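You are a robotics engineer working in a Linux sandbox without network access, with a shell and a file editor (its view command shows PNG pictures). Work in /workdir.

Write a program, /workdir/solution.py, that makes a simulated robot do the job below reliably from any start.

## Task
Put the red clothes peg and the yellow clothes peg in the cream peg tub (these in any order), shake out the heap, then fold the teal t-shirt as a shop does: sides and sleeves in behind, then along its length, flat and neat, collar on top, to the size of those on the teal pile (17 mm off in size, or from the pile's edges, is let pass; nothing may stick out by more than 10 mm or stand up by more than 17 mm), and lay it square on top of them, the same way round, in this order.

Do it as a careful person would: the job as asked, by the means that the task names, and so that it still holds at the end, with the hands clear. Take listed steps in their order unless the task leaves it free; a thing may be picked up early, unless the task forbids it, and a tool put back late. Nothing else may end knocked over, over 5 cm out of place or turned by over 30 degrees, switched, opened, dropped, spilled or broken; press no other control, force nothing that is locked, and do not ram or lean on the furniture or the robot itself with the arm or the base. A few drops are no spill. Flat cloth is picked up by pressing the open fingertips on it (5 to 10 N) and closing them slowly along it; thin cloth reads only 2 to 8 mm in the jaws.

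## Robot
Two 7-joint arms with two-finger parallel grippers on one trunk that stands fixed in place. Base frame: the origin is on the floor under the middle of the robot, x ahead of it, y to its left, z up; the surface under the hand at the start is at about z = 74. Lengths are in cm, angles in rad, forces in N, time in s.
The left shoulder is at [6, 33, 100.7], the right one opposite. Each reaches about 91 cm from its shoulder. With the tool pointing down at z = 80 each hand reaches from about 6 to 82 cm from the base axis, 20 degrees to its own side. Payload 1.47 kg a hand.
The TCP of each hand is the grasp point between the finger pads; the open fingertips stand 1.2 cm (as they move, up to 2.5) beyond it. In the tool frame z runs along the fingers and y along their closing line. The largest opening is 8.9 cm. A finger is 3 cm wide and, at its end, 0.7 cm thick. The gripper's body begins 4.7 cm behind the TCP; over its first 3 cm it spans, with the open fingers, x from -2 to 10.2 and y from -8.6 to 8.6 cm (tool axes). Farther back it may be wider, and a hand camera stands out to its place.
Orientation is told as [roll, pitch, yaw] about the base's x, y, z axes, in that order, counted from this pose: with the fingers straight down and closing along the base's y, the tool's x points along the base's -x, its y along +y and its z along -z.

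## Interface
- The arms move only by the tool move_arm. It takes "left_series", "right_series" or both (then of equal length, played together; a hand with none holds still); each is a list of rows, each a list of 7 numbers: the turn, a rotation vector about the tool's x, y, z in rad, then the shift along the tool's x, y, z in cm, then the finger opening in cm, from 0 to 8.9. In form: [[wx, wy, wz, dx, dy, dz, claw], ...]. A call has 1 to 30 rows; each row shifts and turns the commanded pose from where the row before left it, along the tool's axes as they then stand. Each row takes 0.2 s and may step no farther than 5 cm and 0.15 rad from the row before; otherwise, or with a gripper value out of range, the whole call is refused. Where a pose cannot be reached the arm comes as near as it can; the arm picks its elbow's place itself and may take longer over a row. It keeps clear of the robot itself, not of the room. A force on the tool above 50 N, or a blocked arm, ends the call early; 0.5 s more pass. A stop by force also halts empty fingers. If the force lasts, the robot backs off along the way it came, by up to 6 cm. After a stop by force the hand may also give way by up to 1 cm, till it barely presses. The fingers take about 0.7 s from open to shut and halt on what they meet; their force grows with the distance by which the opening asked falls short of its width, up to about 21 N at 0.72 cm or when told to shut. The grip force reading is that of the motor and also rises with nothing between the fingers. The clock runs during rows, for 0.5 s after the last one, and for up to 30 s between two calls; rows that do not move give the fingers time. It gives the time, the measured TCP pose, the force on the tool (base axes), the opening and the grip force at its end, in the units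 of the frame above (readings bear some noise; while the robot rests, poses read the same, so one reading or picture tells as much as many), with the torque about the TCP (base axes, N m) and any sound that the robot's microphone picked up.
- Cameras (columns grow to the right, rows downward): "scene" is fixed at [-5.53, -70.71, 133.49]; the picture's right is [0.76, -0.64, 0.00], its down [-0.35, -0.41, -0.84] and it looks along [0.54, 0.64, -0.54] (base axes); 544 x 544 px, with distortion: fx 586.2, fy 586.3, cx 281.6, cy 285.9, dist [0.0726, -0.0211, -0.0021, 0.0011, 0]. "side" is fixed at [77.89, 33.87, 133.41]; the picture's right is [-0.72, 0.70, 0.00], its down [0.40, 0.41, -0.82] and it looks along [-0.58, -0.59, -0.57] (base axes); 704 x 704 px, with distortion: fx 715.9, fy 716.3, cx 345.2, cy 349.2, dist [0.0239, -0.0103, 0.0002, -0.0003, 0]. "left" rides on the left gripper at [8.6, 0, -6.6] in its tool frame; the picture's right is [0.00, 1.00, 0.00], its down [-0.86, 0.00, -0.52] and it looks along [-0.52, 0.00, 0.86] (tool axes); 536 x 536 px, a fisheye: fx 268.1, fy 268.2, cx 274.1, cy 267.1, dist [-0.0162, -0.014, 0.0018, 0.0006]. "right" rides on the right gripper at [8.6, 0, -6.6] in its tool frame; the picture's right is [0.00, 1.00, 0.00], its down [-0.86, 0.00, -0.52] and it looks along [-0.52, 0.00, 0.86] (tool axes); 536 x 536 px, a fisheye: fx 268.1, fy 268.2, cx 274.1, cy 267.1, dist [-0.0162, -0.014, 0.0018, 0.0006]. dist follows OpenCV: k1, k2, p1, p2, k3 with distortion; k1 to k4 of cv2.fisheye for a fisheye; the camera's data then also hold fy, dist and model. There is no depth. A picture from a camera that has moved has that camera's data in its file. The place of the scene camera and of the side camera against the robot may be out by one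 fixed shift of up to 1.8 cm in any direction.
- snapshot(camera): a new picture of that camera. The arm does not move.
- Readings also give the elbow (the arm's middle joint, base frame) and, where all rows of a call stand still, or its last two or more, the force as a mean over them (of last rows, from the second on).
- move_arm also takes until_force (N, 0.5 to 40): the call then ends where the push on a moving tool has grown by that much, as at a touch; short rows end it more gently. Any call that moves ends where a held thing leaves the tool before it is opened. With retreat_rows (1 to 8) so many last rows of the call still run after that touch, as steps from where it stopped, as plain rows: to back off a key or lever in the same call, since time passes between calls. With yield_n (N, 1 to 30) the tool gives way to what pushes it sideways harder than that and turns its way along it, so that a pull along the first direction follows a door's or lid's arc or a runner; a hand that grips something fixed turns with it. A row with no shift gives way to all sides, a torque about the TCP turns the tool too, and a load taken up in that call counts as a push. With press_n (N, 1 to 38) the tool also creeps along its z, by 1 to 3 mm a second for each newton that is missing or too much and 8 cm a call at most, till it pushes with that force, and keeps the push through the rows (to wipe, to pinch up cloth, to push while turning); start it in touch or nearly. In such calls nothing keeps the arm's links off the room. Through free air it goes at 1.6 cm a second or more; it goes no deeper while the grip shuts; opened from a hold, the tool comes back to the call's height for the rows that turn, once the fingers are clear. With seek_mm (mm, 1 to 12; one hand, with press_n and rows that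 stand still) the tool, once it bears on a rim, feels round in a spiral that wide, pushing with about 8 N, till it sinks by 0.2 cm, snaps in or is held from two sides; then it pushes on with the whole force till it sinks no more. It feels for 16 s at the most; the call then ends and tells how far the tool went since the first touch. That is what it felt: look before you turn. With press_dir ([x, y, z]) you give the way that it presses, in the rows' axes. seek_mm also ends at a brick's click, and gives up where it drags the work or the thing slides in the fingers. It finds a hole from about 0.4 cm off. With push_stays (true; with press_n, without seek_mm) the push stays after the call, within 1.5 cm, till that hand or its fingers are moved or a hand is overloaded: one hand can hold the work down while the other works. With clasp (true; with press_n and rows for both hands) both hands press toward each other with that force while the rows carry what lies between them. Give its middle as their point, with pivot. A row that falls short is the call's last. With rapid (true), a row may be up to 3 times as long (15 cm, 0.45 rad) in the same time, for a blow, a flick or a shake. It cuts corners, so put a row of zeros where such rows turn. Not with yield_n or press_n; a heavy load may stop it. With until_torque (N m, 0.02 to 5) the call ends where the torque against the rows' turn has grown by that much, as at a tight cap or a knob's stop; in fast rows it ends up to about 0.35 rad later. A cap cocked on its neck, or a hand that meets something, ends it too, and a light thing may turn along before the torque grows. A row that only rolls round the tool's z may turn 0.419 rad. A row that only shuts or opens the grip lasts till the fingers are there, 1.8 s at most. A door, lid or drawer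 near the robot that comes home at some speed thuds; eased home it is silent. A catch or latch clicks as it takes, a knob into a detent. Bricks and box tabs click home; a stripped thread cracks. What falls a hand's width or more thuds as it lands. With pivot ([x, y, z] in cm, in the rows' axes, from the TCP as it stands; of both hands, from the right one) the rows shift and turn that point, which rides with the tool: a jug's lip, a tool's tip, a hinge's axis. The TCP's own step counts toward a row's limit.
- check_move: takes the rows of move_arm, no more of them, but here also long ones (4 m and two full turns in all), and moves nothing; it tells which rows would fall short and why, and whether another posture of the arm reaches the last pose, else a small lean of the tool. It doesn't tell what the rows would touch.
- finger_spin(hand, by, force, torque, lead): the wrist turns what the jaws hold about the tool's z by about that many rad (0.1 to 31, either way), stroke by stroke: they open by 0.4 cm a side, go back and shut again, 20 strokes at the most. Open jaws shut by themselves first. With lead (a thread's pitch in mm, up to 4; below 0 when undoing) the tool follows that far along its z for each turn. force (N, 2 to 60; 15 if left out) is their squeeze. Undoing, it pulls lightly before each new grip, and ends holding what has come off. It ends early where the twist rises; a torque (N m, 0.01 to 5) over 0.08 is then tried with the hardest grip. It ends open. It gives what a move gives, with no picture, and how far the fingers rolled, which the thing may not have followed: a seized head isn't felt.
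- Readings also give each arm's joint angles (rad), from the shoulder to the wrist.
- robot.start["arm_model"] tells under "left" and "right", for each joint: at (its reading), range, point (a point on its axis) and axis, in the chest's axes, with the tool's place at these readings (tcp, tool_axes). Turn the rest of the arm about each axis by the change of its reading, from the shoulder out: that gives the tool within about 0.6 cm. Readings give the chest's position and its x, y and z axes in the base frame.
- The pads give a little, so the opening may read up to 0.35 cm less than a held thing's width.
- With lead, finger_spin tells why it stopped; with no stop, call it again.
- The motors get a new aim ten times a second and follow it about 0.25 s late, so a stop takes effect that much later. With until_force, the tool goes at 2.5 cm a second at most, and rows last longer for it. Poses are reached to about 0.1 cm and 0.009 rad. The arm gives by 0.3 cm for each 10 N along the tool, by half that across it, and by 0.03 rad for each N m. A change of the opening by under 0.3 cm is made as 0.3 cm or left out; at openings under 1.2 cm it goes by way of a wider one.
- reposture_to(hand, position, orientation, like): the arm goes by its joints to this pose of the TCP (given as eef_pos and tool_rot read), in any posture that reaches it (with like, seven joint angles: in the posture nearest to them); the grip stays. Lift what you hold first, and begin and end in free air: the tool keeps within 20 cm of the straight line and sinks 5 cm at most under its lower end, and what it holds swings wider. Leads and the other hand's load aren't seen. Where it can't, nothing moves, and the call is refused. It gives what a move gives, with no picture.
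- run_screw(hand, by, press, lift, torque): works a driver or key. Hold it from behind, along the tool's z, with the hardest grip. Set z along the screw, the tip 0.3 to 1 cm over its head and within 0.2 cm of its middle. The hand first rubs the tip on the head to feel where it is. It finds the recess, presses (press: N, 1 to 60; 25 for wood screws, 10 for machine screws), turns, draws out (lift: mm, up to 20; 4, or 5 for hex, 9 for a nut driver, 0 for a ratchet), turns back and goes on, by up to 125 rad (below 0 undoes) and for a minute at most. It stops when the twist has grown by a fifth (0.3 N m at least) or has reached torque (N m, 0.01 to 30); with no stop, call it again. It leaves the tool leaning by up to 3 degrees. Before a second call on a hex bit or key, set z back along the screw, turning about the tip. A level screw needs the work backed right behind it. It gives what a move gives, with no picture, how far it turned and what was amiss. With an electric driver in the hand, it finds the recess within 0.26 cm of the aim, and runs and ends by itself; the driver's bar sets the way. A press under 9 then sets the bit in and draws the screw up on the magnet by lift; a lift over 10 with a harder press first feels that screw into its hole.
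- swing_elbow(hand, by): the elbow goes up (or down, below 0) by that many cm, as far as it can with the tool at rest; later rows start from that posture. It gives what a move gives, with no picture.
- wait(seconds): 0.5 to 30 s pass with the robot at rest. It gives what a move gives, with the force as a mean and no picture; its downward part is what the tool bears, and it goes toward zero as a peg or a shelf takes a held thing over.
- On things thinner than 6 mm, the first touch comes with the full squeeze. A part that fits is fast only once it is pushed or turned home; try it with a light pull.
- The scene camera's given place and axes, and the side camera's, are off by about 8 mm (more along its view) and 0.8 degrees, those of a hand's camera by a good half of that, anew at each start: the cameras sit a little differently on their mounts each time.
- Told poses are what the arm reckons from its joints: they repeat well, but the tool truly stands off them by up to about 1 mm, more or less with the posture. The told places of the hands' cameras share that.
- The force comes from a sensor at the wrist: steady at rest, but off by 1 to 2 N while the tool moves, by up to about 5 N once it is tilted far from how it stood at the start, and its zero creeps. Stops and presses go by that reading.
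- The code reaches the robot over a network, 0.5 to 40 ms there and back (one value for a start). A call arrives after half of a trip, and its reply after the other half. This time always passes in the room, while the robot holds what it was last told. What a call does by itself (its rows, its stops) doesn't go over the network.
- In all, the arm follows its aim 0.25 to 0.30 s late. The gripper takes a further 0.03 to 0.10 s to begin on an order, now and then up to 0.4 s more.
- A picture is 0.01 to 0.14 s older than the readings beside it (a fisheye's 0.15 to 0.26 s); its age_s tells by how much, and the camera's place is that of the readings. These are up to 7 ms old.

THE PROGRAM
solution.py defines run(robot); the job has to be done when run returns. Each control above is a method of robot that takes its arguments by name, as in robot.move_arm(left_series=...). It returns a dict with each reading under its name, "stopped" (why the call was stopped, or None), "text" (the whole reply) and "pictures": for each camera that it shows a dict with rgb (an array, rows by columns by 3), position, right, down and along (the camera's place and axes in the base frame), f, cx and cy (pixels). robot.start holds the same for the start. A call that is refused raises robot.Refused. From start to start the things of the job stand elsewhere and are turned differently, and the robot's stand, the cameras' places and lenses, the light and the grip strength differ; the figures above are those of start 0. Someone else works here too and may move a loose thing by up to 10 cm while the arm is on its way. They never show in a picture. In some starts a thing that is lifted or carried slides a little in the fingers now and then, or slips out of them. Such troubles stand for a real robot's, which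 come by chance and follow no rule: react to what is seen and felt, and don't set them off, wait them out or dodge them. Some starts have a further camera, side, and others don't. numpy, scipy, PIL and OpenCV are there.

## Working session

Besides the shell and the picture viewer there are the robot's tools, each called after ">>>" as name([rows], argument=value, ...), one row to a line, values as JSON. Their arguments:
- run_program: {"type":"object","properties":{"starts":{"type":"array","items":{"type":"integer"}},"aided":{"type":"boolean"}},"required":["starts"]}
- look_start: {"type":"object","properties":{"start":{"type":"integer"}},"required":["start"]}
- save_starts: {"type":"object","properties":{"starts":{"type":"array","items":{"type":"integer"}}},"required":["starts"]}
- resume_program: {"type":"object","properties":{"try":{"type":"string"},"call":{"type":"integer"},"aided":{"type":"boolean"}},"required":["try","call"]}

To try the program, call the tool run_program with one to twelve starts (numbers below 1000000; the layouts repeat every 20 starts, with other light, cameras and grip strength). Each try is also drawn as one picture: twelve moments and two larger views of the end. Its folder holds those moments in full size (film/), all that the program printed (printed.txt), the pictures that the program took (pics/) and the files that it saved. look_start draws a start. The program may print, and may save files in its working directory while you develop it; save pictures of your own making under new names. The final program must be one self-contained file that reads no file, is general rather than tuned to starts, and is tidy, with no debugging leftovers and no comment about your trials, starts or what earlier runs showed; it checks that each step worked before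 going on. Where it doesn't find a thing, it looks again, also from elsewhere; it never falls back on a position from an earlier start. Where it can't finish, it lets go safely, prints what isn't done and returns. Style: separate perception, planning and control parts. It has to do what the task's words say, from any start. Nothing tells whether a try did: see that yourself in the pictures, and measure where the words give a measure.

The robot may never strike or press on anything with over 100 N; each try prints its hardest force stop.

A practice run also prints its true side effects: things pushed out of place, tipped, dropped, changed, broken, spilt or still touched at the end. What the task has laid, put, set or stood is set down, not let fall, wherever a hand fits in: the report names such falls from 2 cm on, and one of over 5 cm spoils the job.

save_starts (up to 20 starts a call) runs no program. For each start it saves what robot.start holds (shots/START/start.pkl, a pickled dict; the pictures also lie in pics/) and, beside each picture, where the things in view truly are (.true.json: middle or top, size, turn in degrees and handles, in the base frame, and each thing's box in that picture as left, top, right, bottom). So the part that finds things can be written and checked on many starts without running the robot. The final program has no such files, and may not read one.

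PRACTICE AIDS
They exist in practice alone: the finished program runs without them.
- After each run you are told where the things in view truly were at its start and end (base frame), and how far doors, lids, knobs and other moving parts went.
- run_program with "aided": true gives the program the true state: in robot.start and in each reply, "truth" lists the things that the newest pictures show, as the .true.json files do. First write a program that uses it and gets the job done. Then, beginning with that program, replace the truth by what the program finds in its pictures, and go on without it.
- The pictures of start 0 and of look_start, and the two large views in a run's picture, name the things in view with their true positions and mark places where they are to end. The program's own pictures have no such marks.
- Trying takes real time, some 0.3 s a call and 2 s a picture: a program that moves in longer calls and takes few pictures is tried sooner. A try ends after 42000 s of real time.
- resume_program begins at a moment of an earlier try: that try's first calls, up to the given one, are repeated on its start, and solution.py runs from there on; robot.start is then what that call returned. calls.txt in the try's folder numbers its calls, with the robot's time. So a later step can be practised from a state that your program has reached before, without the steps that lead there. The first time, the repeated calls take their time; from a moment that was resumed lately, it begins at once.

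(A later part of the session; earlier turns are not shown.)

```bash
cd /workdir; ls; ls src dev; wc -l src/*; cat mk.sh
```

```text
dev
mk.sh
mont.py
pics
runs
sheet.py
shots
sidev.py
solution.py
src
src_015
src_017
src_019
src_021
src_024
src_030
src_034
src_035
start0
tr.py
tv.py
dev:
allk.py
b1.py
b2.py
b3.py
b4.py
b5.py
b6.py
b7.py
base.py
cl.py
clear.py
close.py
cmp.py
dry.py
dry2.py
dry3.py
dry4.py
dry5.py
e1.py
e2.py
e3.py
e4.py
e5.py
e6.py
e7.py
e8.py
e9.py
ed.py
edge.py
edges.py
fin.py
hang.py
hmap.py
hmap2.py
kin.py
kin2.py
kin3.py
lay.py
lk.py
load.py
mock.py
mock2.py
mounts008.pkl
pk.py
pre.py
rt.py
seq.py
sh2.py
shoulder.py
sils.py
sl.py
steps.py
steps2.py
steps3.py
stereo.py
story.py
t1.py
t152.py
t2.py
tcal.py
tcal2.py
tedge.py
them.py
tmask.py
tpink.py
tthings.py
tuck.py
tvs.py
wid.py
wrap.py
x1.py
x2.py
x3.py
x4.py
zoom.py
zs.py

src:
p0_head.py
p1_camera.py
p2_things.py
p3_shirt.py
p4_paths.py
p5_plans.py
p6_control.py
p7_job.py
   82 src/p0_head.py
  210 src/p1_camera.py
  130 src/p2_things.py
  104 src/p3_shirt.py
  166 src/p4_paths.py
  276 src/p5_plans.py
  133 src/p6_control.py
  333 src/p7_job.py
 1434 total
#!/bin/bash
# ./mk.sh            -> clean program;  ./mk.sh dev/x.py -> with dev wrapper and extras
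if [ $# -eq 0 ]; then cat src/p*.py > solution.py; else cat src/p*.py dev/wrap.py "$@" > solution.py; fi
python -c "import ast;ast.parse(open('solution.py').read())"; wc -l solution.py
```

```bash
cd /workdir; cat dev/b7.py
```

```text
_spy(globals(), 'squared_up', lambda r, *a: r)
_spy(globals(), 'overhang', lambda r, *a: r)
_spy(globals(), 'packet_is_neat', lambda r, *a: r)
_spy(globals(), 'sleeve_pinches', lambda r, *a: [p.at for p in r.values()])
_spy(Silhouette, 'shoulders_smooth', lambda r, *a: r)
_tp = Job.trace_pile
def trace_pile(self, pile, top):
    global OUTLINE
    OUTLINE = o = _tp(self, pile, top); n = self.arms.robot.n
    pickle.dump(dict(outline=o, pile=(tuple(pile.place), pile.length, pile.width)), open(f'p{n:03d}.pk', 'wb'))
    return o
Job.trace_pile = trace_pile
_su = squared_up
def squared_up(*a):
    global PILE; PILE = _su(*a); return PILE
_stack = Job.stack
def stack(self, *a):
    ok = _stack(self, *a); pile = PILE.place; log('MAIN DONE', ok); self.look_at_board()
    low = ORDER.index(start_no()) % 2; W = PILE.width / 2
    along, across = pile.local(OUTLINE).T; done = 0
    for side in (-1, 1):
        over = {at: (side * across[np.abs(along - at) < 1.5]).max() - W for at in (-9.5, -6.5, -3.5, -0.5, 2.5, 5.5, 8.5)}
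        places = sorted(sorted([at for at in over if over[at] > 0.45], key=lambda at: -over[at])[:3]); log('NUDGE', side, low, {k: round(v, 2) for k, v in over.items()}, places)
        path = []
        for at in places:
            z, stop = (78.4, W + 0.95) if low and at < 1 else (79.2, W + 0.5)
            out = W + over[at] + 1.4
            path += [Pose.of(pile.world([at, side * v]), h, pile.angle + PI) for v, h in ((out, 82), (out, z + 0.6), (out - .1, z), ((out + stop) / 2, z), (stop, z), (stop, z), (stop + .3, z), (out, z + .3), (out, 82))]
        if path:
            self.rise_to({RIGHT: path[0].moved(up=3)}); self.arms.play({RIGHT: path}); self.cameras.picture(RIGHT); done += 1
    if done:
        log('AFTER EXTRA', overhang(self.trace_pile(PILE, STACK_TOP), PILE)); self.look_at_board()
    return ok
Job.stack = stack
Job.put_pegs_away = lambda self: None
Job.put_board_back = lambda self: None
ORDER = [151, 153, 154, 132, 134, 152, 143, 148, 171, 174, 141, 145]
def variant(n): log('VAR', n)
_neat = packet_is_neat
packet_is_neat = lambda seen, shirt: _neat(seen, shirt) or seen.print_area() > 35
MOST_OVERHANG = 9
FOLD_TRIES = 1
BUDGET = 9500
```

```bash
cd /workdir; cat src/p0_head.py src/p1_camera.py src/p2_things.py
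```

```text
"""Pegs into their tub; the t-shirt shaken out, folded and laid on the pile.

Lengths are in cm and angles in rad, in the robot's base frame. The file has
four parts: perception, planning, control, and the job that ties them together.
"""
import itertools
from collections import namedtuple
from contextlib import suppress

import cv2
import numpy as np
from scipy.ndimage import maximum_filter1d
from scipy.optimize import least_squares, minimize
from scipy.spatial.transform import Rotation

PI = np.pi
LEFT, RIGHT = "left", "right"
HANDS = (LEFT, RIGHT)
SIDE = {LEFT: 1.0, RIGHT: -1.0}
AHEAD = np.array([1.0, 0.0])

TABLE, TABLE_EDGE = 74.0, 24.5
BOARD_TOP = TABLE + 0.8
BOARD_HALF = np.array([13.0, 17.0])
BOARD_CORNERS = BOARD_HALF * [(1, -1), (1, 1), (-1, 1), (-1, -1)]
BASIN_HEIGHT = 7.0
TUB_SIDE, TUB_HEIGHT, TUB_FLOOR = 9.5, 4.0, 0.4
PEG_LENGTH, PEG_HEIGHT = 7.2, 1.6
PILE_TOP = BOARD_TOP + 4.2
STACK_TOP = PILE_TOP + 2.5


class Unfinished(Exception):
    """A step of the job that could not be done."""


class Mishap(Exception):
    """Something went wrong that another attempt may put right."""


def unit(vector):
    vector = np.asarray(vector, float)
    return vector / (np.linalg.norm(vector) + 1e-12)


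def heading(vector):
    return float(np.arctan2(vector[1], vector[0]))


def towards(angle):
    return np.array([np.cos(angle), np.sin(angle)])


def left_of(vector):
    return np.array([-vector[1], vector[0]])


def wrapped(angle, period=2 * PI):
    return (angle + period / 2) % period - period / 2


def distance(a, b):
    return float(np.linalg.norm(np.subtract(a, b)))


class Place(namedtuple("Place", "origin angle")):
    """A frame on the table: its first axis points along `angle`."""

    @property
    def along(self):
        return towards(self.angle)

    @property
    def across(self):
        return left_of(self.along)

    def world(self, points):
        return self.origin + np.asarray(points, float) @ np.array([self.along, self.across])

    def local(self, points):
        return (np.asarray(points, float) - self.origin) @ np.array([self.along, self.across]).T


# ---------------------------------------------------------------------------
# Perception: cameras
# ---------------------------------------------------------------------------

class Picture:
    """A hand camera's picture. `mount` is the camera's error on its mount: a turn and a shift in its own axes."""

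    def __init__(self, data, mount=np.zeros(6), opening=8.9):
        self.data = data
        self.finger_at = 0.04 + 0.043 * opening
        self.rgb = data["rgb"]
        told = np.array([data["right"], data["down"], data["along"]], float).T
        self.axes = told @ Rotation.from_rotvec(mount[:3]).as_matrix()
        self.position = np.asarray(data["position"], float) + told @ mount[3:]
        self.focal = np.array([data["f"], data["fy"]])
        self.centre = np.array([data["cx"], data["cy"]])

    def _bent(self, angle):
        k, square = self.data["dist"], angle * angle
        return angle * (1 + square * (k[0] + square * (k[1] + square * (k[2] + square * k[3]))))

    def pixels(self, points):
        seen = (np.asarray(points, float) - self.position) @ self.axes
        radius = np.hypot(seen[..., 0], seen[..., 1]) + 1e-9
        angle = np.arctan2(radius, seen[..., 2])
        pixels = seen[..., :2] * (self._bent(angle) / radius)[..., None] * self.focal + self.centre
        return np.where((angle < 1.2)[..., None], pixels, -1e4)

    def bearings(self, pixels):
        """Unit rays in the camera's own axes."""
        flat = (np.asarray(pixels, float) - self.centre) / self.focal
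        bent = np.linalg.norm(flat, axis=-1) + 1e-9
        angle = bent.copy()
        for _ in range(5):
            angle += bent - self._bent(angle)
        return np.concatenate([flat * (np.sin(angle) / bent)[..., None], np.cos(angle)[..., None]], -1)

    def usable(self):
        """Pixels inside the fisheye's circle that do not show the gripper."""
        rows, columns = np.indices(self.rgb.shape[:2])
        x, y = (columns - self.centre[0]) / self.focal[0], (rows - self.centre[1]) / self.focal[1]
        gripper = (y > 0.62) | ((y > 0.16) & (np.abs(np.abs(x) - self.finger_at - 0.5 * (y - 0.16)) < 0.09 + 0.6 * (y - 0.16)))
        return ((np.hypot(x, y) < 1.06) & ~gripper).astype(np.uint8)


def matched_bearings(pictures):
    """Features that two pictures share, as (first picture, second picture, rays in the first, rays in the second)."""
    sift = cv2.SIFT_create(nfeatures=3000, contrastThreshold=0.006, enable_precise_upscale=True)
    rays, looks = [], []
    for picture in pictures:
        points, look = sift.detectAndCompute(cv2.cvtColor(picture.rgb, cv2.COLOR_RGB2GRAY), picture.usable())
        rays.append(picture.bearings([point.pt for point in points]))
        looks.append(np.sqrt(look / (look.sum(1, keepdims=True) + 1e-6)))
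    pairs = []
    for i, j in itertools.combinations(range(len(pictures)), 2):
        a, b = rays[i] @ pictures[i].axes.T, rays[j] @ pictures[j].axes.T
        base = unit(pictures[j].position - pictures[i].position)
        normals = np.cross(base, a)
        normals /= np.linalg.norm(normals, axis=1, keepdims=True)
        can_meet = (np.abs(normals @ b.T) < 0.06) & ((a @ base)[:, None] > b @ base - 0.05) & (a @ b.T > 0.7)
        unlike = np.where(can_meet, np.sqrt(np.maximum(2 - 2 * looks[i] @ looks[j].T, 0)), 2)
        own = np.arange(len(a))
        best, second = np.argsort(unlike, 1)[:, :2].T
        good = (unlike[own, best] < np.minimum(0.8 * unlike[own, second], 0.42)) & (unlike.argmin(0)[best] == own)
        pairs.append((i, j, rays[i][good], rays[j][best[good]]))
    return pairs


def calibrate_mount(shots):
    """The mount error that makes the features matched between one camera's pictures meet in space."""
    pairs = matched_bearings([Picture(shot) for shot in shots])

    def misses(mount):
        mounted = [Picture(shot, mount) for shot in shots]
        out = []
        for i, j, first, second in pairs:
            a, b = first @ mounted[i].axes.T, second @ mounted[j].axes.T
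            base = unit(mounted[j].position - mounted[i].position)
            spread = np.hypot(np.linalg.norm(np.cross(base, a), axis=1), np.linalg.norm(np.cross(base, b), axis=1))
            out.append(np.cross(a, b) @ base / (spread + 1e-6))
        return np.concatenate(out)

    expected = np.array([0.01, 0.01, 0.01, 0.5, 0.5, 0.5])
    mount = np.zeros(6)
    for noise in (0.015, 0.005, 0.002):
        fit = least_squares(lambda m: np.r_[misses(m) / noise, 0.5 * m / expected], mount, loss="cauchy", x_scale=expected)
        mount = fit.x
    return mount


class TopView:
    """A picture redrawn as seen from straight above, for things at height z, with the table's colour made grey."""

    def __init__(self, picture, z, x_range, y_range, cell=0.15):
        self.cell = cell
        self.corner = np.array([x_range[0], y_range[0]], float)
        x, y = np.meshgrid(np.arange(*x_range, cell), np.arange(*y_range, cell), indexing="ij")
        self.points = np.stack([x, y], -1)
        pixels = picture.pixels(np.stack([x, y, np.full_like(x, z)], -1)).astype(np.float32)
        self.seen = cv2.remap(picture.usable(), pixels, None, cv2.INTER_NEAREST) > 0
        rgb = cv2.remap(picture.rgb, pixels, None, cv2.INTER_LINEAR).astype(np.float32)
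        self.rgb = cv2.GaussianBlur(rgb / table_colour(picture), (0, 0), 0.12 / cell)

    def cells(self, points):
        return (np.asarray(points, float) - self.corner) / self.cell

    def sample(self, field, points):
        cells = self.cells(points).astype(np.float32).reshape(-1, 1, 2)[..., ::-1]
        values = cv2.remap(field, np.ascontiguousarray(cells), None, cv2.INTER_LINEAR, borderMode=cv2.BORDER_REPLICATE)
        return values.reshape(np.shape(points)[:-1])

    def patches(self, mask, least_area):
        """Connected parts of a mask, largest first."""
        count, labels, stats, _ = cv2.connectedComponentsWithStats(mask.astype(np.uint8))
        areas = stats[:, cv2.CC_STAT_AREA] * self.cell ** 2
        return [labels == k for k in sorted(range(1, count), key=lambda k: -areas[k]) if areas[k] >= least_area]

    def outline(self, mask):
        contours, _ = cv2.findContours(mask.astype(np.uint8), cv2.RETR_EXTERNAL, cv2.CHAIN_APPROX_NONE)
        return self.corner + max(contours, key=len)[:, 0, ::-1] * self.cell

    def depth(self, mask):
        """Distance to the mask's edge: positive inside, negative outside."""
        inside = cv2.distanceTransform(mask.astype(np.uint8), cv2.DIST_L2, 5)
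        outside = cv2.distanceTransform((~mask).astype(np.uint8), cv2.DIST_L2, 5)
        return np.where(mask, inside - 0.5, 0.5 - outside).astype(np.float32) * self.cell

    def grown(self, mask, by):
        size = 2 * int(round(abs(by) / self.cell)) + 1
        disc = cv2.getStructuringElement(cv2.MORPH_ELLIPSE, (size, size))
        return (cv2.dilate if by > 0 else cv2.erode)(mask.astype(np.uint8), disc) > 0

    def area(self, mask):
        return float(mask.sum()) * self.cell ** 2

    def coloured(self, colour, paler=0.0):
        """Where the view has a colour; `paler` lets weaker shades of yellow and red pass."""
        red, green, blue = np.moveaxis(self.rgb, -1, 0)
        cool = (green + blue) / 2
        if colour == "teal":
            return (red < 0.66 * cool) & (cool - red > 0.06) & self.seen
        masks = {
            "yellow": lambda: (blue < (0.6 + paler) * green) & (green > 0.7 * red),
            "red": lambda: (green < (0.57 + 0.7 * paler) * red) & (blue < 0.68 * red) & (blue > 0.8 * green),
            "pink": lambda: (green < 0.72 * red) & (blue > 1.08 * green),
            "wood": lambda: (blue < 0.74 * red) & (green > 0.62 * red) & (green < red),
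        }
        return masks[colour]() & (red > 0.25) & self.seen


def table_colour(picture):
    x, y = np.meshgrid(np.arange(26, 80, 1.0), np.arange(-70, 30, 1.0))
    pixels = picture.pixels(np.stack([x, y, np.full_like(x, TABLE)], -1)).astype(np.float32)
    seen = cv2.remap(picture.usable(), pixels, None, cv2.INTER_NEAREST) > 0
    colours = cv2.remap(picture.rgb, pixels, None, cv2.INTER_LINEAR)[seen].astype(np.float32) + 1
    plain = colours[colours.min(1) > 0.62 * colours.max(1)]
    return np.median(plain if len(plain) > 20 else colours, axis=0)


class Edge:
    """A line with the thing on its left, to be matched with a field that is +1 on the thing and -1 beside it."""

    def __init__(self, *lines, margin=0.8):
        points, inward = [], []
        for a, b in (pair for line in lines for pair in zip(line, line[1:])):
            count = int(np.ceil(distance(a, b) / 0.8))
            points += [np.add(a, np.subtract(b, a) * (k + 0.5) / count) for k in range(count)]
            inward += [left_of(unit(np.subtract(b, a)))] * count
        self.points = np.array(points)
        self.probes = np.array([self.points + margin * np.array(inward), self.points - margin * np.array(inward)])

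    def match(self, view, field, place):
        inside, outside = view.sample(field, place.world(self.probes))
        return float(np.mean(inside - outside) / 2)

    def settle(self, view, field, place):
        """The best matching frame near `place`."""
        middle = self.points.mean(0)

        def shifted(frame):
            return Place(frame.world(-middle), frame.angle)

        start = Place(place.world(middle), place.angle)
        return shifted(refined(start, lambda frame: -self.match(view, field, shifted(frame)), 0.4, 0.04))

    def search(self, view, field, angles):
        """The best matching frame anywhere in the view."""
        stride = int(round(0.45 / view.cell))
        coarse, middle = np.ascontiguousarray(field[::stride, ::stride]), self.points.mean(0)
        found = []
        for angle in angles:
            cells = np.round(Place(np.zeros(2), angle).world(self.probes - middle) / (stride * view.cell)).astype(int)
            radius = np.abs(cells).max()
            kernel = np.zeros((2 * radius + 1,) * 2, np.float32)
            for side, weight in zip(cells + radius, (1, -1)):
                np.add.at(kernel, tuple(side.T), weight)
            score = cv2.filter2D(coarse, -1, kernel, borderType=cv2.BORDER_REPLICATE)
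            at = view.points[::stride, ::stride][np.unravel_index(score.argmax(), score.shape)]
            found.append((score.max(), Place(Place(at, angle).world(-middle), angle)))
        return self.settle(view, field, max(found, key=lambda item: item[0])[1])


def refined(place, cost, shift, turn):
    """The frame near `place` with the least cost."""
    start = np.array([*place.origin, place.angle])
    simplex = start + np.vstack([np.zeros(3), np.diag([shift, shift, turn])])
    options = dict(initial_simplex=simplex, xatol=4e-3, fatol=1e-4)
    best = minimize(lambda q: cost(Place(q[:2], q[2])), start, method="Nelder-Mead", options=options).x
    return Place(best[:2], best[2])

# ---------------------------------------------------------------------------
# Perception: pegs, tub, board and pile
# ---------------------------------------------------------------------------

WORK_X, WORK_Y = (20, 80), (-82, 10)
Pile = namedtuple("Pile", "place length width")


def box_around(points):
    """Smallest rectangle round the points: its frame (first axis along the long side), length and width."""
    corners = cv2.boxPoints(cv2.minAreaRect(points.astype(np.float32))).astype(float)
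    short, long = sorted((corners[1] - corners[0], corners[2] - corners[1]), key=np.linalg.norm)
    return Place(corners.mean(0), heading(long)), np.linalg.norm(long), np.linalg.norm(short)


def cloth_patches(view, least_area=40):
    """Teal patches with the print on them filled in."""
    teal = view.coloured("teal")
    yellow = view.coloured("yellow", 0.1)
    cloth = teal | (yellow & view.grown(view.grown(teal, 2.2), -2.2))
    patches = []
    for patch in view.patches(view.grown(view.grown(cloth, 0.3), -0.3), least_area):
        for hole in view.patches(~patch, 0)[1:]:
            if view.area(hole) < 3 or yellow[hole].mean() > 0.3:
                patch = patch | hole
        patches.append(patch)
    return patches


def find_peg(picture, colour, near, floor=BOARD_TOP):
    """The frame of the peg on the table that lies nearest to a point, first axis along it; None if there is none."""
    view = TopView(picture, floor + 0.6 * PEG_HEIGHT, WORK_X, WORK_Y, 0.1)
    mask = view.coloured(colour) & (view.points[..., 0] > TABLE_EDGE)
    for patch in cloth_patches(view):
        mask &= ~patch
    pegs = []
    for patch in view.patches(view.grown(view.grown(mask, 0.6), -0.6), 3.0):
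        points = view.points[patch]
        _, length, width = box_around(points)
        if abs(length - PEG_LENGTH) < 1.8 and width < 3.6:
            frame = Place(points.mean(0), heading(np.linalg.svd(points - points.mean(0), full_matrices=False)[2][0]))
            along = frame.local(points)[:, 0]
            pegs.append(Place(frame.world([(along.min() + along.max()) / 2, 0]), frame.angle))
    return min(pegs, key=lambda peg: distance(peg.origin, near), default=None)


def find_tub(picture):
    """The tub's frame, from the bright line of its square rim; None if it is not in view."""
    view = TopView(picture, BOARD_TOP + TUB_HEIGHT, WORK_X, WORK_Y)
    pale = view.rgb.min(-1)
    ridge = cv2.morphologyEx(pale, cv2.MORPH_TOPHAT, cv2.getStructuringElement(cv2.MORPH_ELLIPSE, (9, 9)))
    ridge = cv2.GaussianBlur(np.minimum(ridge, 0.15) * (pale > 0.6) * view.seen, (0, 0), 1.0)
    half, steps = TUB_SIDE / 2 - 0.15, np.linspace(-3.4, 3.4, 18)
    sides = np.array([Place(np.zeros(2), k * PI / 2).world([(half, s) for s in steps]) for k in range(4)])

    def support(place):
        return np.sqrt(view.sample(ridge, place.world(sides)).mean(1)).mean()

    guesses = []
    for angle in np.arange(0, PI / 2, 0.07):
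        score = 0
        for side in Place(np.zeros(2), angle).world(sides):
            kernel = np.zeros((91, 91), np.float32)
            kernel[tuple(np.round(side / view.cell + 45).astype(int).T)] = 1 / len(side)
            score = score + np.sqrt(np.maximum(cv2.filter2D(ridge, -1, kernel), 0))
        guesses.append(Place(view.points[np.unravel_index(score.argmax(), score.shape)], angle))
    place = refined(max(guesses, key=support), lambda place: -support(place), 0.3, 0.04)
    return place if support(place) > 0.17 else None


def peg_in_tub(picture, tub, colour):
    view = TopView(picture, BOARD_TOP + TUB_FLOOR + 0.6 * PEG_HEIGHT, WORK_X, WORK_Y)
    inside = np.abs(tub.local(view.points)).max(-1) < TUB_SIDE / 2 - 0.8
    return view.area(view.coloured(colour, 0.1) & inside) > 1.0


def find_board(picture):
    """The board's frame, first axis along its short side and away from the robot; None if it is not in view."""
    view = TopView(picture, BOARD_TOP, WORK_X, WORK_Y)
    wood = view.grown(view.grown(view.coloured("wood"), -0.3), 0.3)
    bare = (view.rgb.min(-1) > 0.86 * view.rgb.max(-1)) & view.seen
    field = cv2.GaussianBlur(wood.astype(np.float32) - bare, (0, 0), 2)
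    rim = Edge([BOARD_CORNERS[k % 4] for k in range(5)], margin=0.5)
    place = rim.search(view, field, np.arange(-PI / 2, PI / 2, 0.04))
    return place if rim.match(view, field, place) > 0.3 else None


def find_pile(picture, board, top=PILE_TOP):
    """The pile on the board, its frame pointing to the collar (the print is nearer the other end); None if not seen."""
    view = TopView(picture, top - 1.2, WORK_X, (-85, 40))
    for patch in cloth_patches(view, 250):
        place, length, width = box_around(view.points[patch])
        if distance(place.origin, board.origin) < 16 and length < 30:
            on_print = view.points[patch & view.coloured("yellow")]
            if len(on_print) and place.local(on_print.mean(0))[0] > 0:
                place = Place(place.origin, wrapped(place.angle + PI))
            return Pile(place, length, width)
    return None


def pile_outline(pictures, pile, top):
    """The outline that pictures taken from above the pile's corners agree on, and so free of parallax."""
    x, y = pile.place.origin
    views = [TopView(picture, top - 2.2, (x - 20, x + 20), (y - 18, y + 18), 0.1) for picture in pictures]
    masks = [(cloth_patches(view, 250) or [~view.seen])[0] | ~view.seen for view in views]
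    return views[0].outline(np.all(masks, 0) & np.any([view.seen for view in views], 0))


def squared_up(pile, outline):
    """The pile with its frame and size fitted to the straight sides of its outline."""
    along, across = pile.place.local(outline).T
    beside = np.abs(along) < 0.3 * pile.length
    (slope_a, left), (slope_b, right) = (np.polyfit(along[side], across[side], 1) for side in (beside & (across > 0), beside & (across < 0)))
    frame = Place(pile.place.world([0, (left + right) / 2]), pile.place.angle + (slope_a + slope_b) / 2)
    along, across = frame.local(outline).T
    near, far = np.median(along[(along < 0) & (np.abs(across) < 0.3 * pile.width)]), along.max()
    return Pile(Place(frame.world([(near + far) / 2, 0]), frame.angle), far - near, left - right)


def overhang(outline, pile):
    """How far an outline reaches beyond the pile's edges at most."""
    return float((np.abs(pile.place.local(outline)) - np.array([pile.length, pile.width]) / 2).max())


def find_basin(picture):
    """Points along the rim of the pink washing tub; none if it is not in view."""
    view = TopView(picture, TABLE + BASIN_HEIGHT, (20, 90), (-10, 60), 0.3)
    patches = view.patches(view.coloured("pink"), 30)
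    return view.outline(patches[0]) if patches else np.empty((0, 2))
```

```bash
cd /workdir; cat src/p3_shirt.py src/p4_paths.py
```

```text
# ---------------------------------------------------------------------------
# Perception: the shirt
# ---------------------------------------------------------------------------

# The flat shirt's outline in its own frame, which starts at the hem's middle and points to the collar.
HALF_WIDTH, SHIRT_LENGTH, SLEEVES_AT = 15.9, 43.5, 33.0
PRINT_AT = (27.0, 0.0)
OUTLINE_PLAY = 1.5
TOP = Edge([(40.3, -12.5), (43.5, -5.3), (42.3, -2.7), (42, 0), (42.3, 2.7), (43.5, 5.3), (40.3, 12.5)],
           [(21, HALF_WIDTH), (11, HALF_WIDTH)], [(11, -HALF_WIDTH), (21, -HALF_WIDTH)], margin=OUTLINE_PLAY)
Lying = namedtuple("Lying", "place hem flat face_up")


def frame_of_hem(ends):
    return Place(ends.mean(0), heading(ends[1] - ends[0]) + PI / 2)


class Silhouette:
    """The loose shirt's outline on the table, as far as several pictures agree on it."""

    def __init__(self, pictures, board):
        views = [TopView(picture, TABLE + 0.4, (12, 84), (-42, 42)) for picture in pictures]
        self.view = view = views[0]
        yellow = [each.coloured("yellow") for each in views]
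        cloth = [each.coloured("teal") | each.coloured("yellow", 0.1) for each in views]
        agreed = np.any(cloth, 0) & np.all([mask | ~each.seen for mask, each in zip(cloth, views)], 0)
        on_board = board.local(view.points)
        off_board = (np.abs(on_board) > BOARD_HALF + 0.5).any(-1) & (on_board[..., 1] > 0)
        patches = view.patches(view.grown(view.grown(agreed & off_board, 0.45), -0.45), 40)
        if not patches:
            raise Mishap("the shirt is not in view")
        mask = ~view.patches(~patches[0], 0)[0]
        self.outline = view.outline(mask)
        self.points = view.points[mask]
        self.printed = view.points[mask & np.any(yellow, 0)]
        self.field = np.clip(view.depth(mask) / OUTLINE_PLAY, -1, 1)

    def corners(self, arm=26):
        """Indices of the outline's sharp outward turns, judged over `arm` points to each side."""
        ahead = np.roll(self.outline, -arm, 0) - self.outline
        directions = np.arctan2(ahead[:, 1], ahead[:, 0])
        turns = wrapped(directions - np.roll(directions, arm))
        return np.flatnonzero((turns > 0.7) & (turns == maximum_filter1d(turns, arm, mode="wrap")))

    def hem(self, arm=50):
        """The hem's ends: square corners a shirt's width apart on a straight edge. None if there are none."""
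        found = []
        for i, j in itertools.permutations(self.corners(), 2):
            ends, last = self.outline[[i, j]], (j - i) % len(self.outline)
            local = Place(ends[0], heading(ends[1] - ends[0])).local(np.roll(self.outline, -i, 0))
            length, bow = local[last, 0], np.abs(local[:last, 1]).max()
            if 26 < length < 34.5 and bow < 3.2 and self.print_fits(frame_of_hem(ends)):
                slants = [abs(heading(side) - PI / 2) for side in (local[-arm], local[(last + arm) % len(local)] - local[last])]
                if max(slants) < 0.7:
                    found.append((abs(length - 2 * HALF_WIDTH) / 4 + bow / 2 + sum(slants), ends))
        return min(found, key=lambda item: item[0])[1] if found else None

    def print_area(self, chosen=slice(None)):
        return len(self.printed[chosen]) * self.view.cell ** 2

    def print_fits(self, shirt):
        return self.print_area() < 10 or distance(shirt.local(self.printed.mean(0)), PRINT_AT) < 11

    def lying(self):
        """How the shirt lies; None while its hem is not free."""
        hem = self.hem()
        if hem is None:
            return None
        by_hem = frame_of_hem(hem)
        by_top = TOP.settle(self.view, self.field, by_hem)
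        if TOP.match(self.view, self.field, by_top) > 0.78 and distance(by_hem.origin, by_top.origin) < 2.5:
            place = Place(by_hem.origin, heading(by_top.world([SHIRT_LENGTH, 0]) - by_hem.origin))
            return Lying(place, hem, True, self.print_area() > 10)
        return Lying(by_hem, hem, False, self.fish_faces_left(by_hem))

    def fish_faces_left(self, shirt):
        """True of a shirt on its back, also with its top turned over: the printed fish's body is left of the axis."""
        across = shirt.local(self.printed)[:, 1]
        if self.print_area() > 20:
            across -= (across.min() + across.max()) / 2
        return self.print_area(np.abs(across - 2.6) < 1.5) > self.print_area(np.abs(across + 2.6) < 1.5)

    def shoulders_smooth(self, shirt):
        """Whether both shoulders slope gently; a pleat beside a sleeve makes the outline drop steeply."""
        middle = self.extent(shirt, 1, 12, 22).mean()
        reaches = [[self.extent(shirt, 0, middle + side * out - 0.6, middle + side * out + 0.6)[1] for out in (9.4, 14.0)]
                   for side in (-1, 1)]
        return max(inner - outer for inner, outer in reaches) < 2.45

    def extent(self, frame, axis, low, high):
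        """Least and greatest reach along one axis of a frame, typical of the band from `low` to `high` on the other."""
        local = frame.local(self.points)
        bands = [local[np.abs(local[:, 1 - axis] - at) < 0.3, axis] for at in np.linspace(low, high, 7)]
        reaches = [(band.min(), band.max()) for band in bands if len(band)]
        if len(reaches) < 4:
            raise Mishap("the shirt does not lie where it should")
        return np.median(reaches, axis=0)

    def outward(self, tip):
        """The way in which a corner of the outline points."""
        near = self.points[np.linalg.norm(self.points - tip, axis=1) < 4.5]
        return unit(tip - near.mean(0))


# ---------------------------------------------------------------------------
# Planning: poses and paths
# ---------------------------------------------------------------------------

ROW_TIME = 0.2
FINGER_LENGTH, FINGER_THICKNESS, WRIST_TO_TIPS = 2.45, 0.7, 27.1
WIDE, WIDE_SHORTER = 8.9, 1.25
CAMERA_ON_TOOL = np.array([8.6, 0.0, -6.6])
POINTING_DOWN = np.diag([-1.0, 1.0, -1.0])
SHOULDER = {LEFT: np.array([6.0, 33.0, 100.7]), RIGHT: np.array([6.0, -33.0, 100.7])}
UPRIGHT = np.zeros(2)


class Pose(namedtuple("Pose", "x y z yaw lean_x lean_y opening")):
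    """A hand: the place of its fingertips, its turn about the vertical, the way and angle that its fingers lean."""

    @staticmethod
    def of(at, z, yaw, lean=UPRIGHT, opening=0.0):
        return Pose(*at, z, yaw, *lean, opening)

    @staticmethod
    def of_tool(tcp, axes, near_yaw, opening):
        lean = unit(axes[:2, 2]) * np.arccos(np.clip(-axes[2, 2], -1, 1))
        turn = Rotation.from_rotvec([-lean[1], lean[0], 0]).as_matrix() @ axes @ POINTING_DOWN
        tips = tcp + FINGER_LENGTH * axes[:, 2]
        return Pose.of(tips[:2], tips[2], near_yaw + wrapped(heading(turn[:, 0]) - near_yaw), lean, opening)

    @staticmethod
    def of_camera(camera, yaw, lean=UPRIGHT):
        axes = Pose.of((0, 0), 0, yaw, lean).axes
        return Pose.of_tool(camera - axes @ CAMERA_ON_TOOL, axes, yaw, WIDE)

    @property
    def at(self):
        return np.array([self.x, self.y])

    @property
    def lean(self):
        return np.array([self.lean_x, self.lean_y])

    @property
    def axes(self):
        turn = Rotation.from_rotvec([self.lean_y, -self.lean_x, 0]) * Rotation.from_rotvec([0, 0, self.yaw])
        return turn.as_matrix() @ POINTING_DOWN

    @property
    def tcp(self):
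        return np.array(self[:3]) - FINGER_LENGTH * self.axes[:, 2]

    def but(self, at=None, lean=None, **changes):
        if at is not None:
            changes.update(x=at[0], y=at[1])
        if lean is not None:
            changes.update(lean_x=lean[0], lean_y=lean[1])
        return self._replace(**changes)

    def moved(self, by=(0, 0), up=0.0):
        return self.but(at=self.at + by, z=self.z + up)

    def by_finger(self, side):
        """The pose that has its finger on that side where this one has the middle between the fingers."""
        closing = self.axes[:, 1]
        shift = -closing * np.sign(closing[:2] @ side) * self.opening / 2
        return self.moved(shift[:2], shift[2])


def azimuth(hand, at):
    return heading(np.subtract(at[:2], SHOULDER[hand][:2]))


def yaw_for(hand, at, camera):
    """The yaw within the wrist's range that puts the hand's camera on the given side."""
    return azimuth(hand, at) + (heading(camera) + PI - azimuth(hand, at)) % (2 * PI)


def yaw_margin(hand, at, yaw):
    return PI - 0.1 - abs(yaw - azimuth(hand, at) - PI)


def in_reach(hand, pose):
    """Whether the wrist is neither too far from the shoulder nor too near."""
    fingers = pose.axes[:, 2]
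    wrist = np.array(pose[:3]) - WRIST_TO_TIPS * fingers - SHOULDER[hand]
    stretch = np.hypot(wrist @ fingers, np.linalg.norm(np.cross(wrist, fingers)) - 7.6)
    return stretch <= 63.5 and np.linalg.norm(wrist) >= 22.5


def within_reach(hand, pose):
    """The pose, leaning just enough more to be in reach."""
    away = towards(azimuth(hand, pose.at))
    leaning = (pose.but(lean=pose.lean + extra * away) for extra in sorted(0.05 * np.arange(-14, 21), key=abs))
    return next((each for each in leaning if in_reach(hand, each)), pose)


def eased(routes, speed):
    """Evenly timed poses along the hands' routes, in step with each other, with a soft start and stop."""
    routes = {hand: np.array(route) for hand, route in routes.items()}
    legs = np.array([np.diff(route, axis=0) for route in routes.values()])
    shifts = np.linalg.norm(legs[..., :3], axis=-1) / (speed * ROW_TIME)
    turns = (np.abs(legs[..., 3]) + np.linalg.norm(legs[..., 4:6], axis=-1)) / min(0.012 * speed, 0.21)
    marks = np.r_[0, np.cumsum(np.maximum(shifts, turns).max(0) + 1e-6)]
    times = np.linspace(0, 1, max(3, int(np.ceil(marks[-1]))) + 1)[1:]
    done = marks[-1] * (times - 0.85 * np.sin(2 * PI * times) / (2 * PI))
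    return {hand: [Pose(*row) for row in np.transpose([np.interp(done, marks, column) for column in route.T])]
            for hand, route in routes.items()}


def straight(start, end, rows):
    return [Pose(*row) for row in np.linspace(start, end, rows + 1)[1:]]


def in_short_steps(paths, most_shift, most_turn):
    """The hands' paths with poses put in wherever a step is too long for one row."""
    steps = np.array([np.diff(path, axis=0) for path in paths.values()])
    turns = np.abs(steps[..., 3]) + np.linalg.norm(steps[..., 4:6], axis=-1)
    shifts = np.linalg.norm(steps[..., :3], axis=-1) + FINGER_LENGTH * turns
    parts = np.maximum(shifts / most_shift, turns / most_turn).max(0).astype(int) + 1
    return {hand: [pose for a, b, rows in zip(path, path[1:], parts) for pose in straight(a, b, rows)]
            for hand, path in paths.items()}


def rows_along(poses):
    """The rows of move_arm that lead from the first pose through the others."""
    return [[*map(float, Rotation.from_matrix(a.axes.T @ b.axes).as_rotvec()), *map(float, a.axes.T @ (b.tcp - a.tcp)),
             float(np.clip(b.opening, 0, WIDE))] for a, b in zip(poses, poses[1:])]


def pinch_lean(pinch, opening):
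    """The lean that keeps the outer finger on the table while the inner one rests on thick cloth."""
    return pinch.sweep * np.arcsin(min(pinch.bite.thickness / (opening + FINGER_THICKNESS), np.sin(pinch.bite.most_lean)))


def closing_path(start, pinch):
    """Shuts the fingers slowly; with a sweep, the hand follows so that the inner finger stays put."""
    inner, creep = start.by_finger(-pinch.sweep), 0.01 * towards(start.yaw)
    path = []
    for row, opening in enumerate([start.opening] * 2 + list(np.linspace(start.opening, 1.4, 4)[1:]) + [0.0] * 2):
        lean = start.lean + pinch_lean(pinch, opening) - pinch_lean(pinch, start.opening)
        pose = inner.but(lean=lean, opening=max(opening, 0.4)).by_finger(pinch.sweep)
        path.append(pose.moved(creep * row).but(opening=opening))
    return path


def fold_path(hand, start, fold, rows):
    """An arch from the hand's place to its mirror image beyond the crease, the wrist going ahead of the fingers."""
    way, off = unit(fold.landing - fold.pinch.at), start.at - fold.pinch.at
    radius = distance(fold.landing, fold.pinch.at) / 2 - off @ way
    first, last = start.lean - way * fold.lead, -way * fold.lean
    arch = [start.but(at=start.at + way * radius * (1 - np.cos(PI * t)),
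                      lean=first + (last - first) * min(3 * t, 1),
                      z=start.z + (TABLE + fold.height - start.z) * t + 0.9 * radius * np.sin(PI * t))
            for t in np.r_[0.012, np.linspace(0, 1, rows + 1)[1:-1], 0.985, 1]]
    return [within_reach(hand, pose) for pose in arch]


def stroke_path(hand, start, way, height, length, opening=2.5):
    """Lets go of an edge and draws the rear finger over it, which smooths out the crimp of the pinch."""
    rise = opening * np.sin(np.linalg.norm(start.lean))
    z = TABLE + height
    steps = [(0, start.z + rise, 1), (0.02, start.z + rise, 1), (0.3 * length, z + 0.8 * rise, 0.8),
             (0.65 * length, z + 0.6 * rise, 0.6), (length, z + 0.4 * rise, 0.4), (length + 1, z + 4, 0.2), (length + 1, z + 8, 0)]
    path = [start.but(z=start.z + rise / 2, opening=opening / 2 + 0.1)]
    path += [start.but(at=start.at + way * s, z=level, lean=start.lean * share, opening=opening) for s, level, share in steps]
    return [within_reach(hand, pose).by_finger(-way) for pose in path]
```

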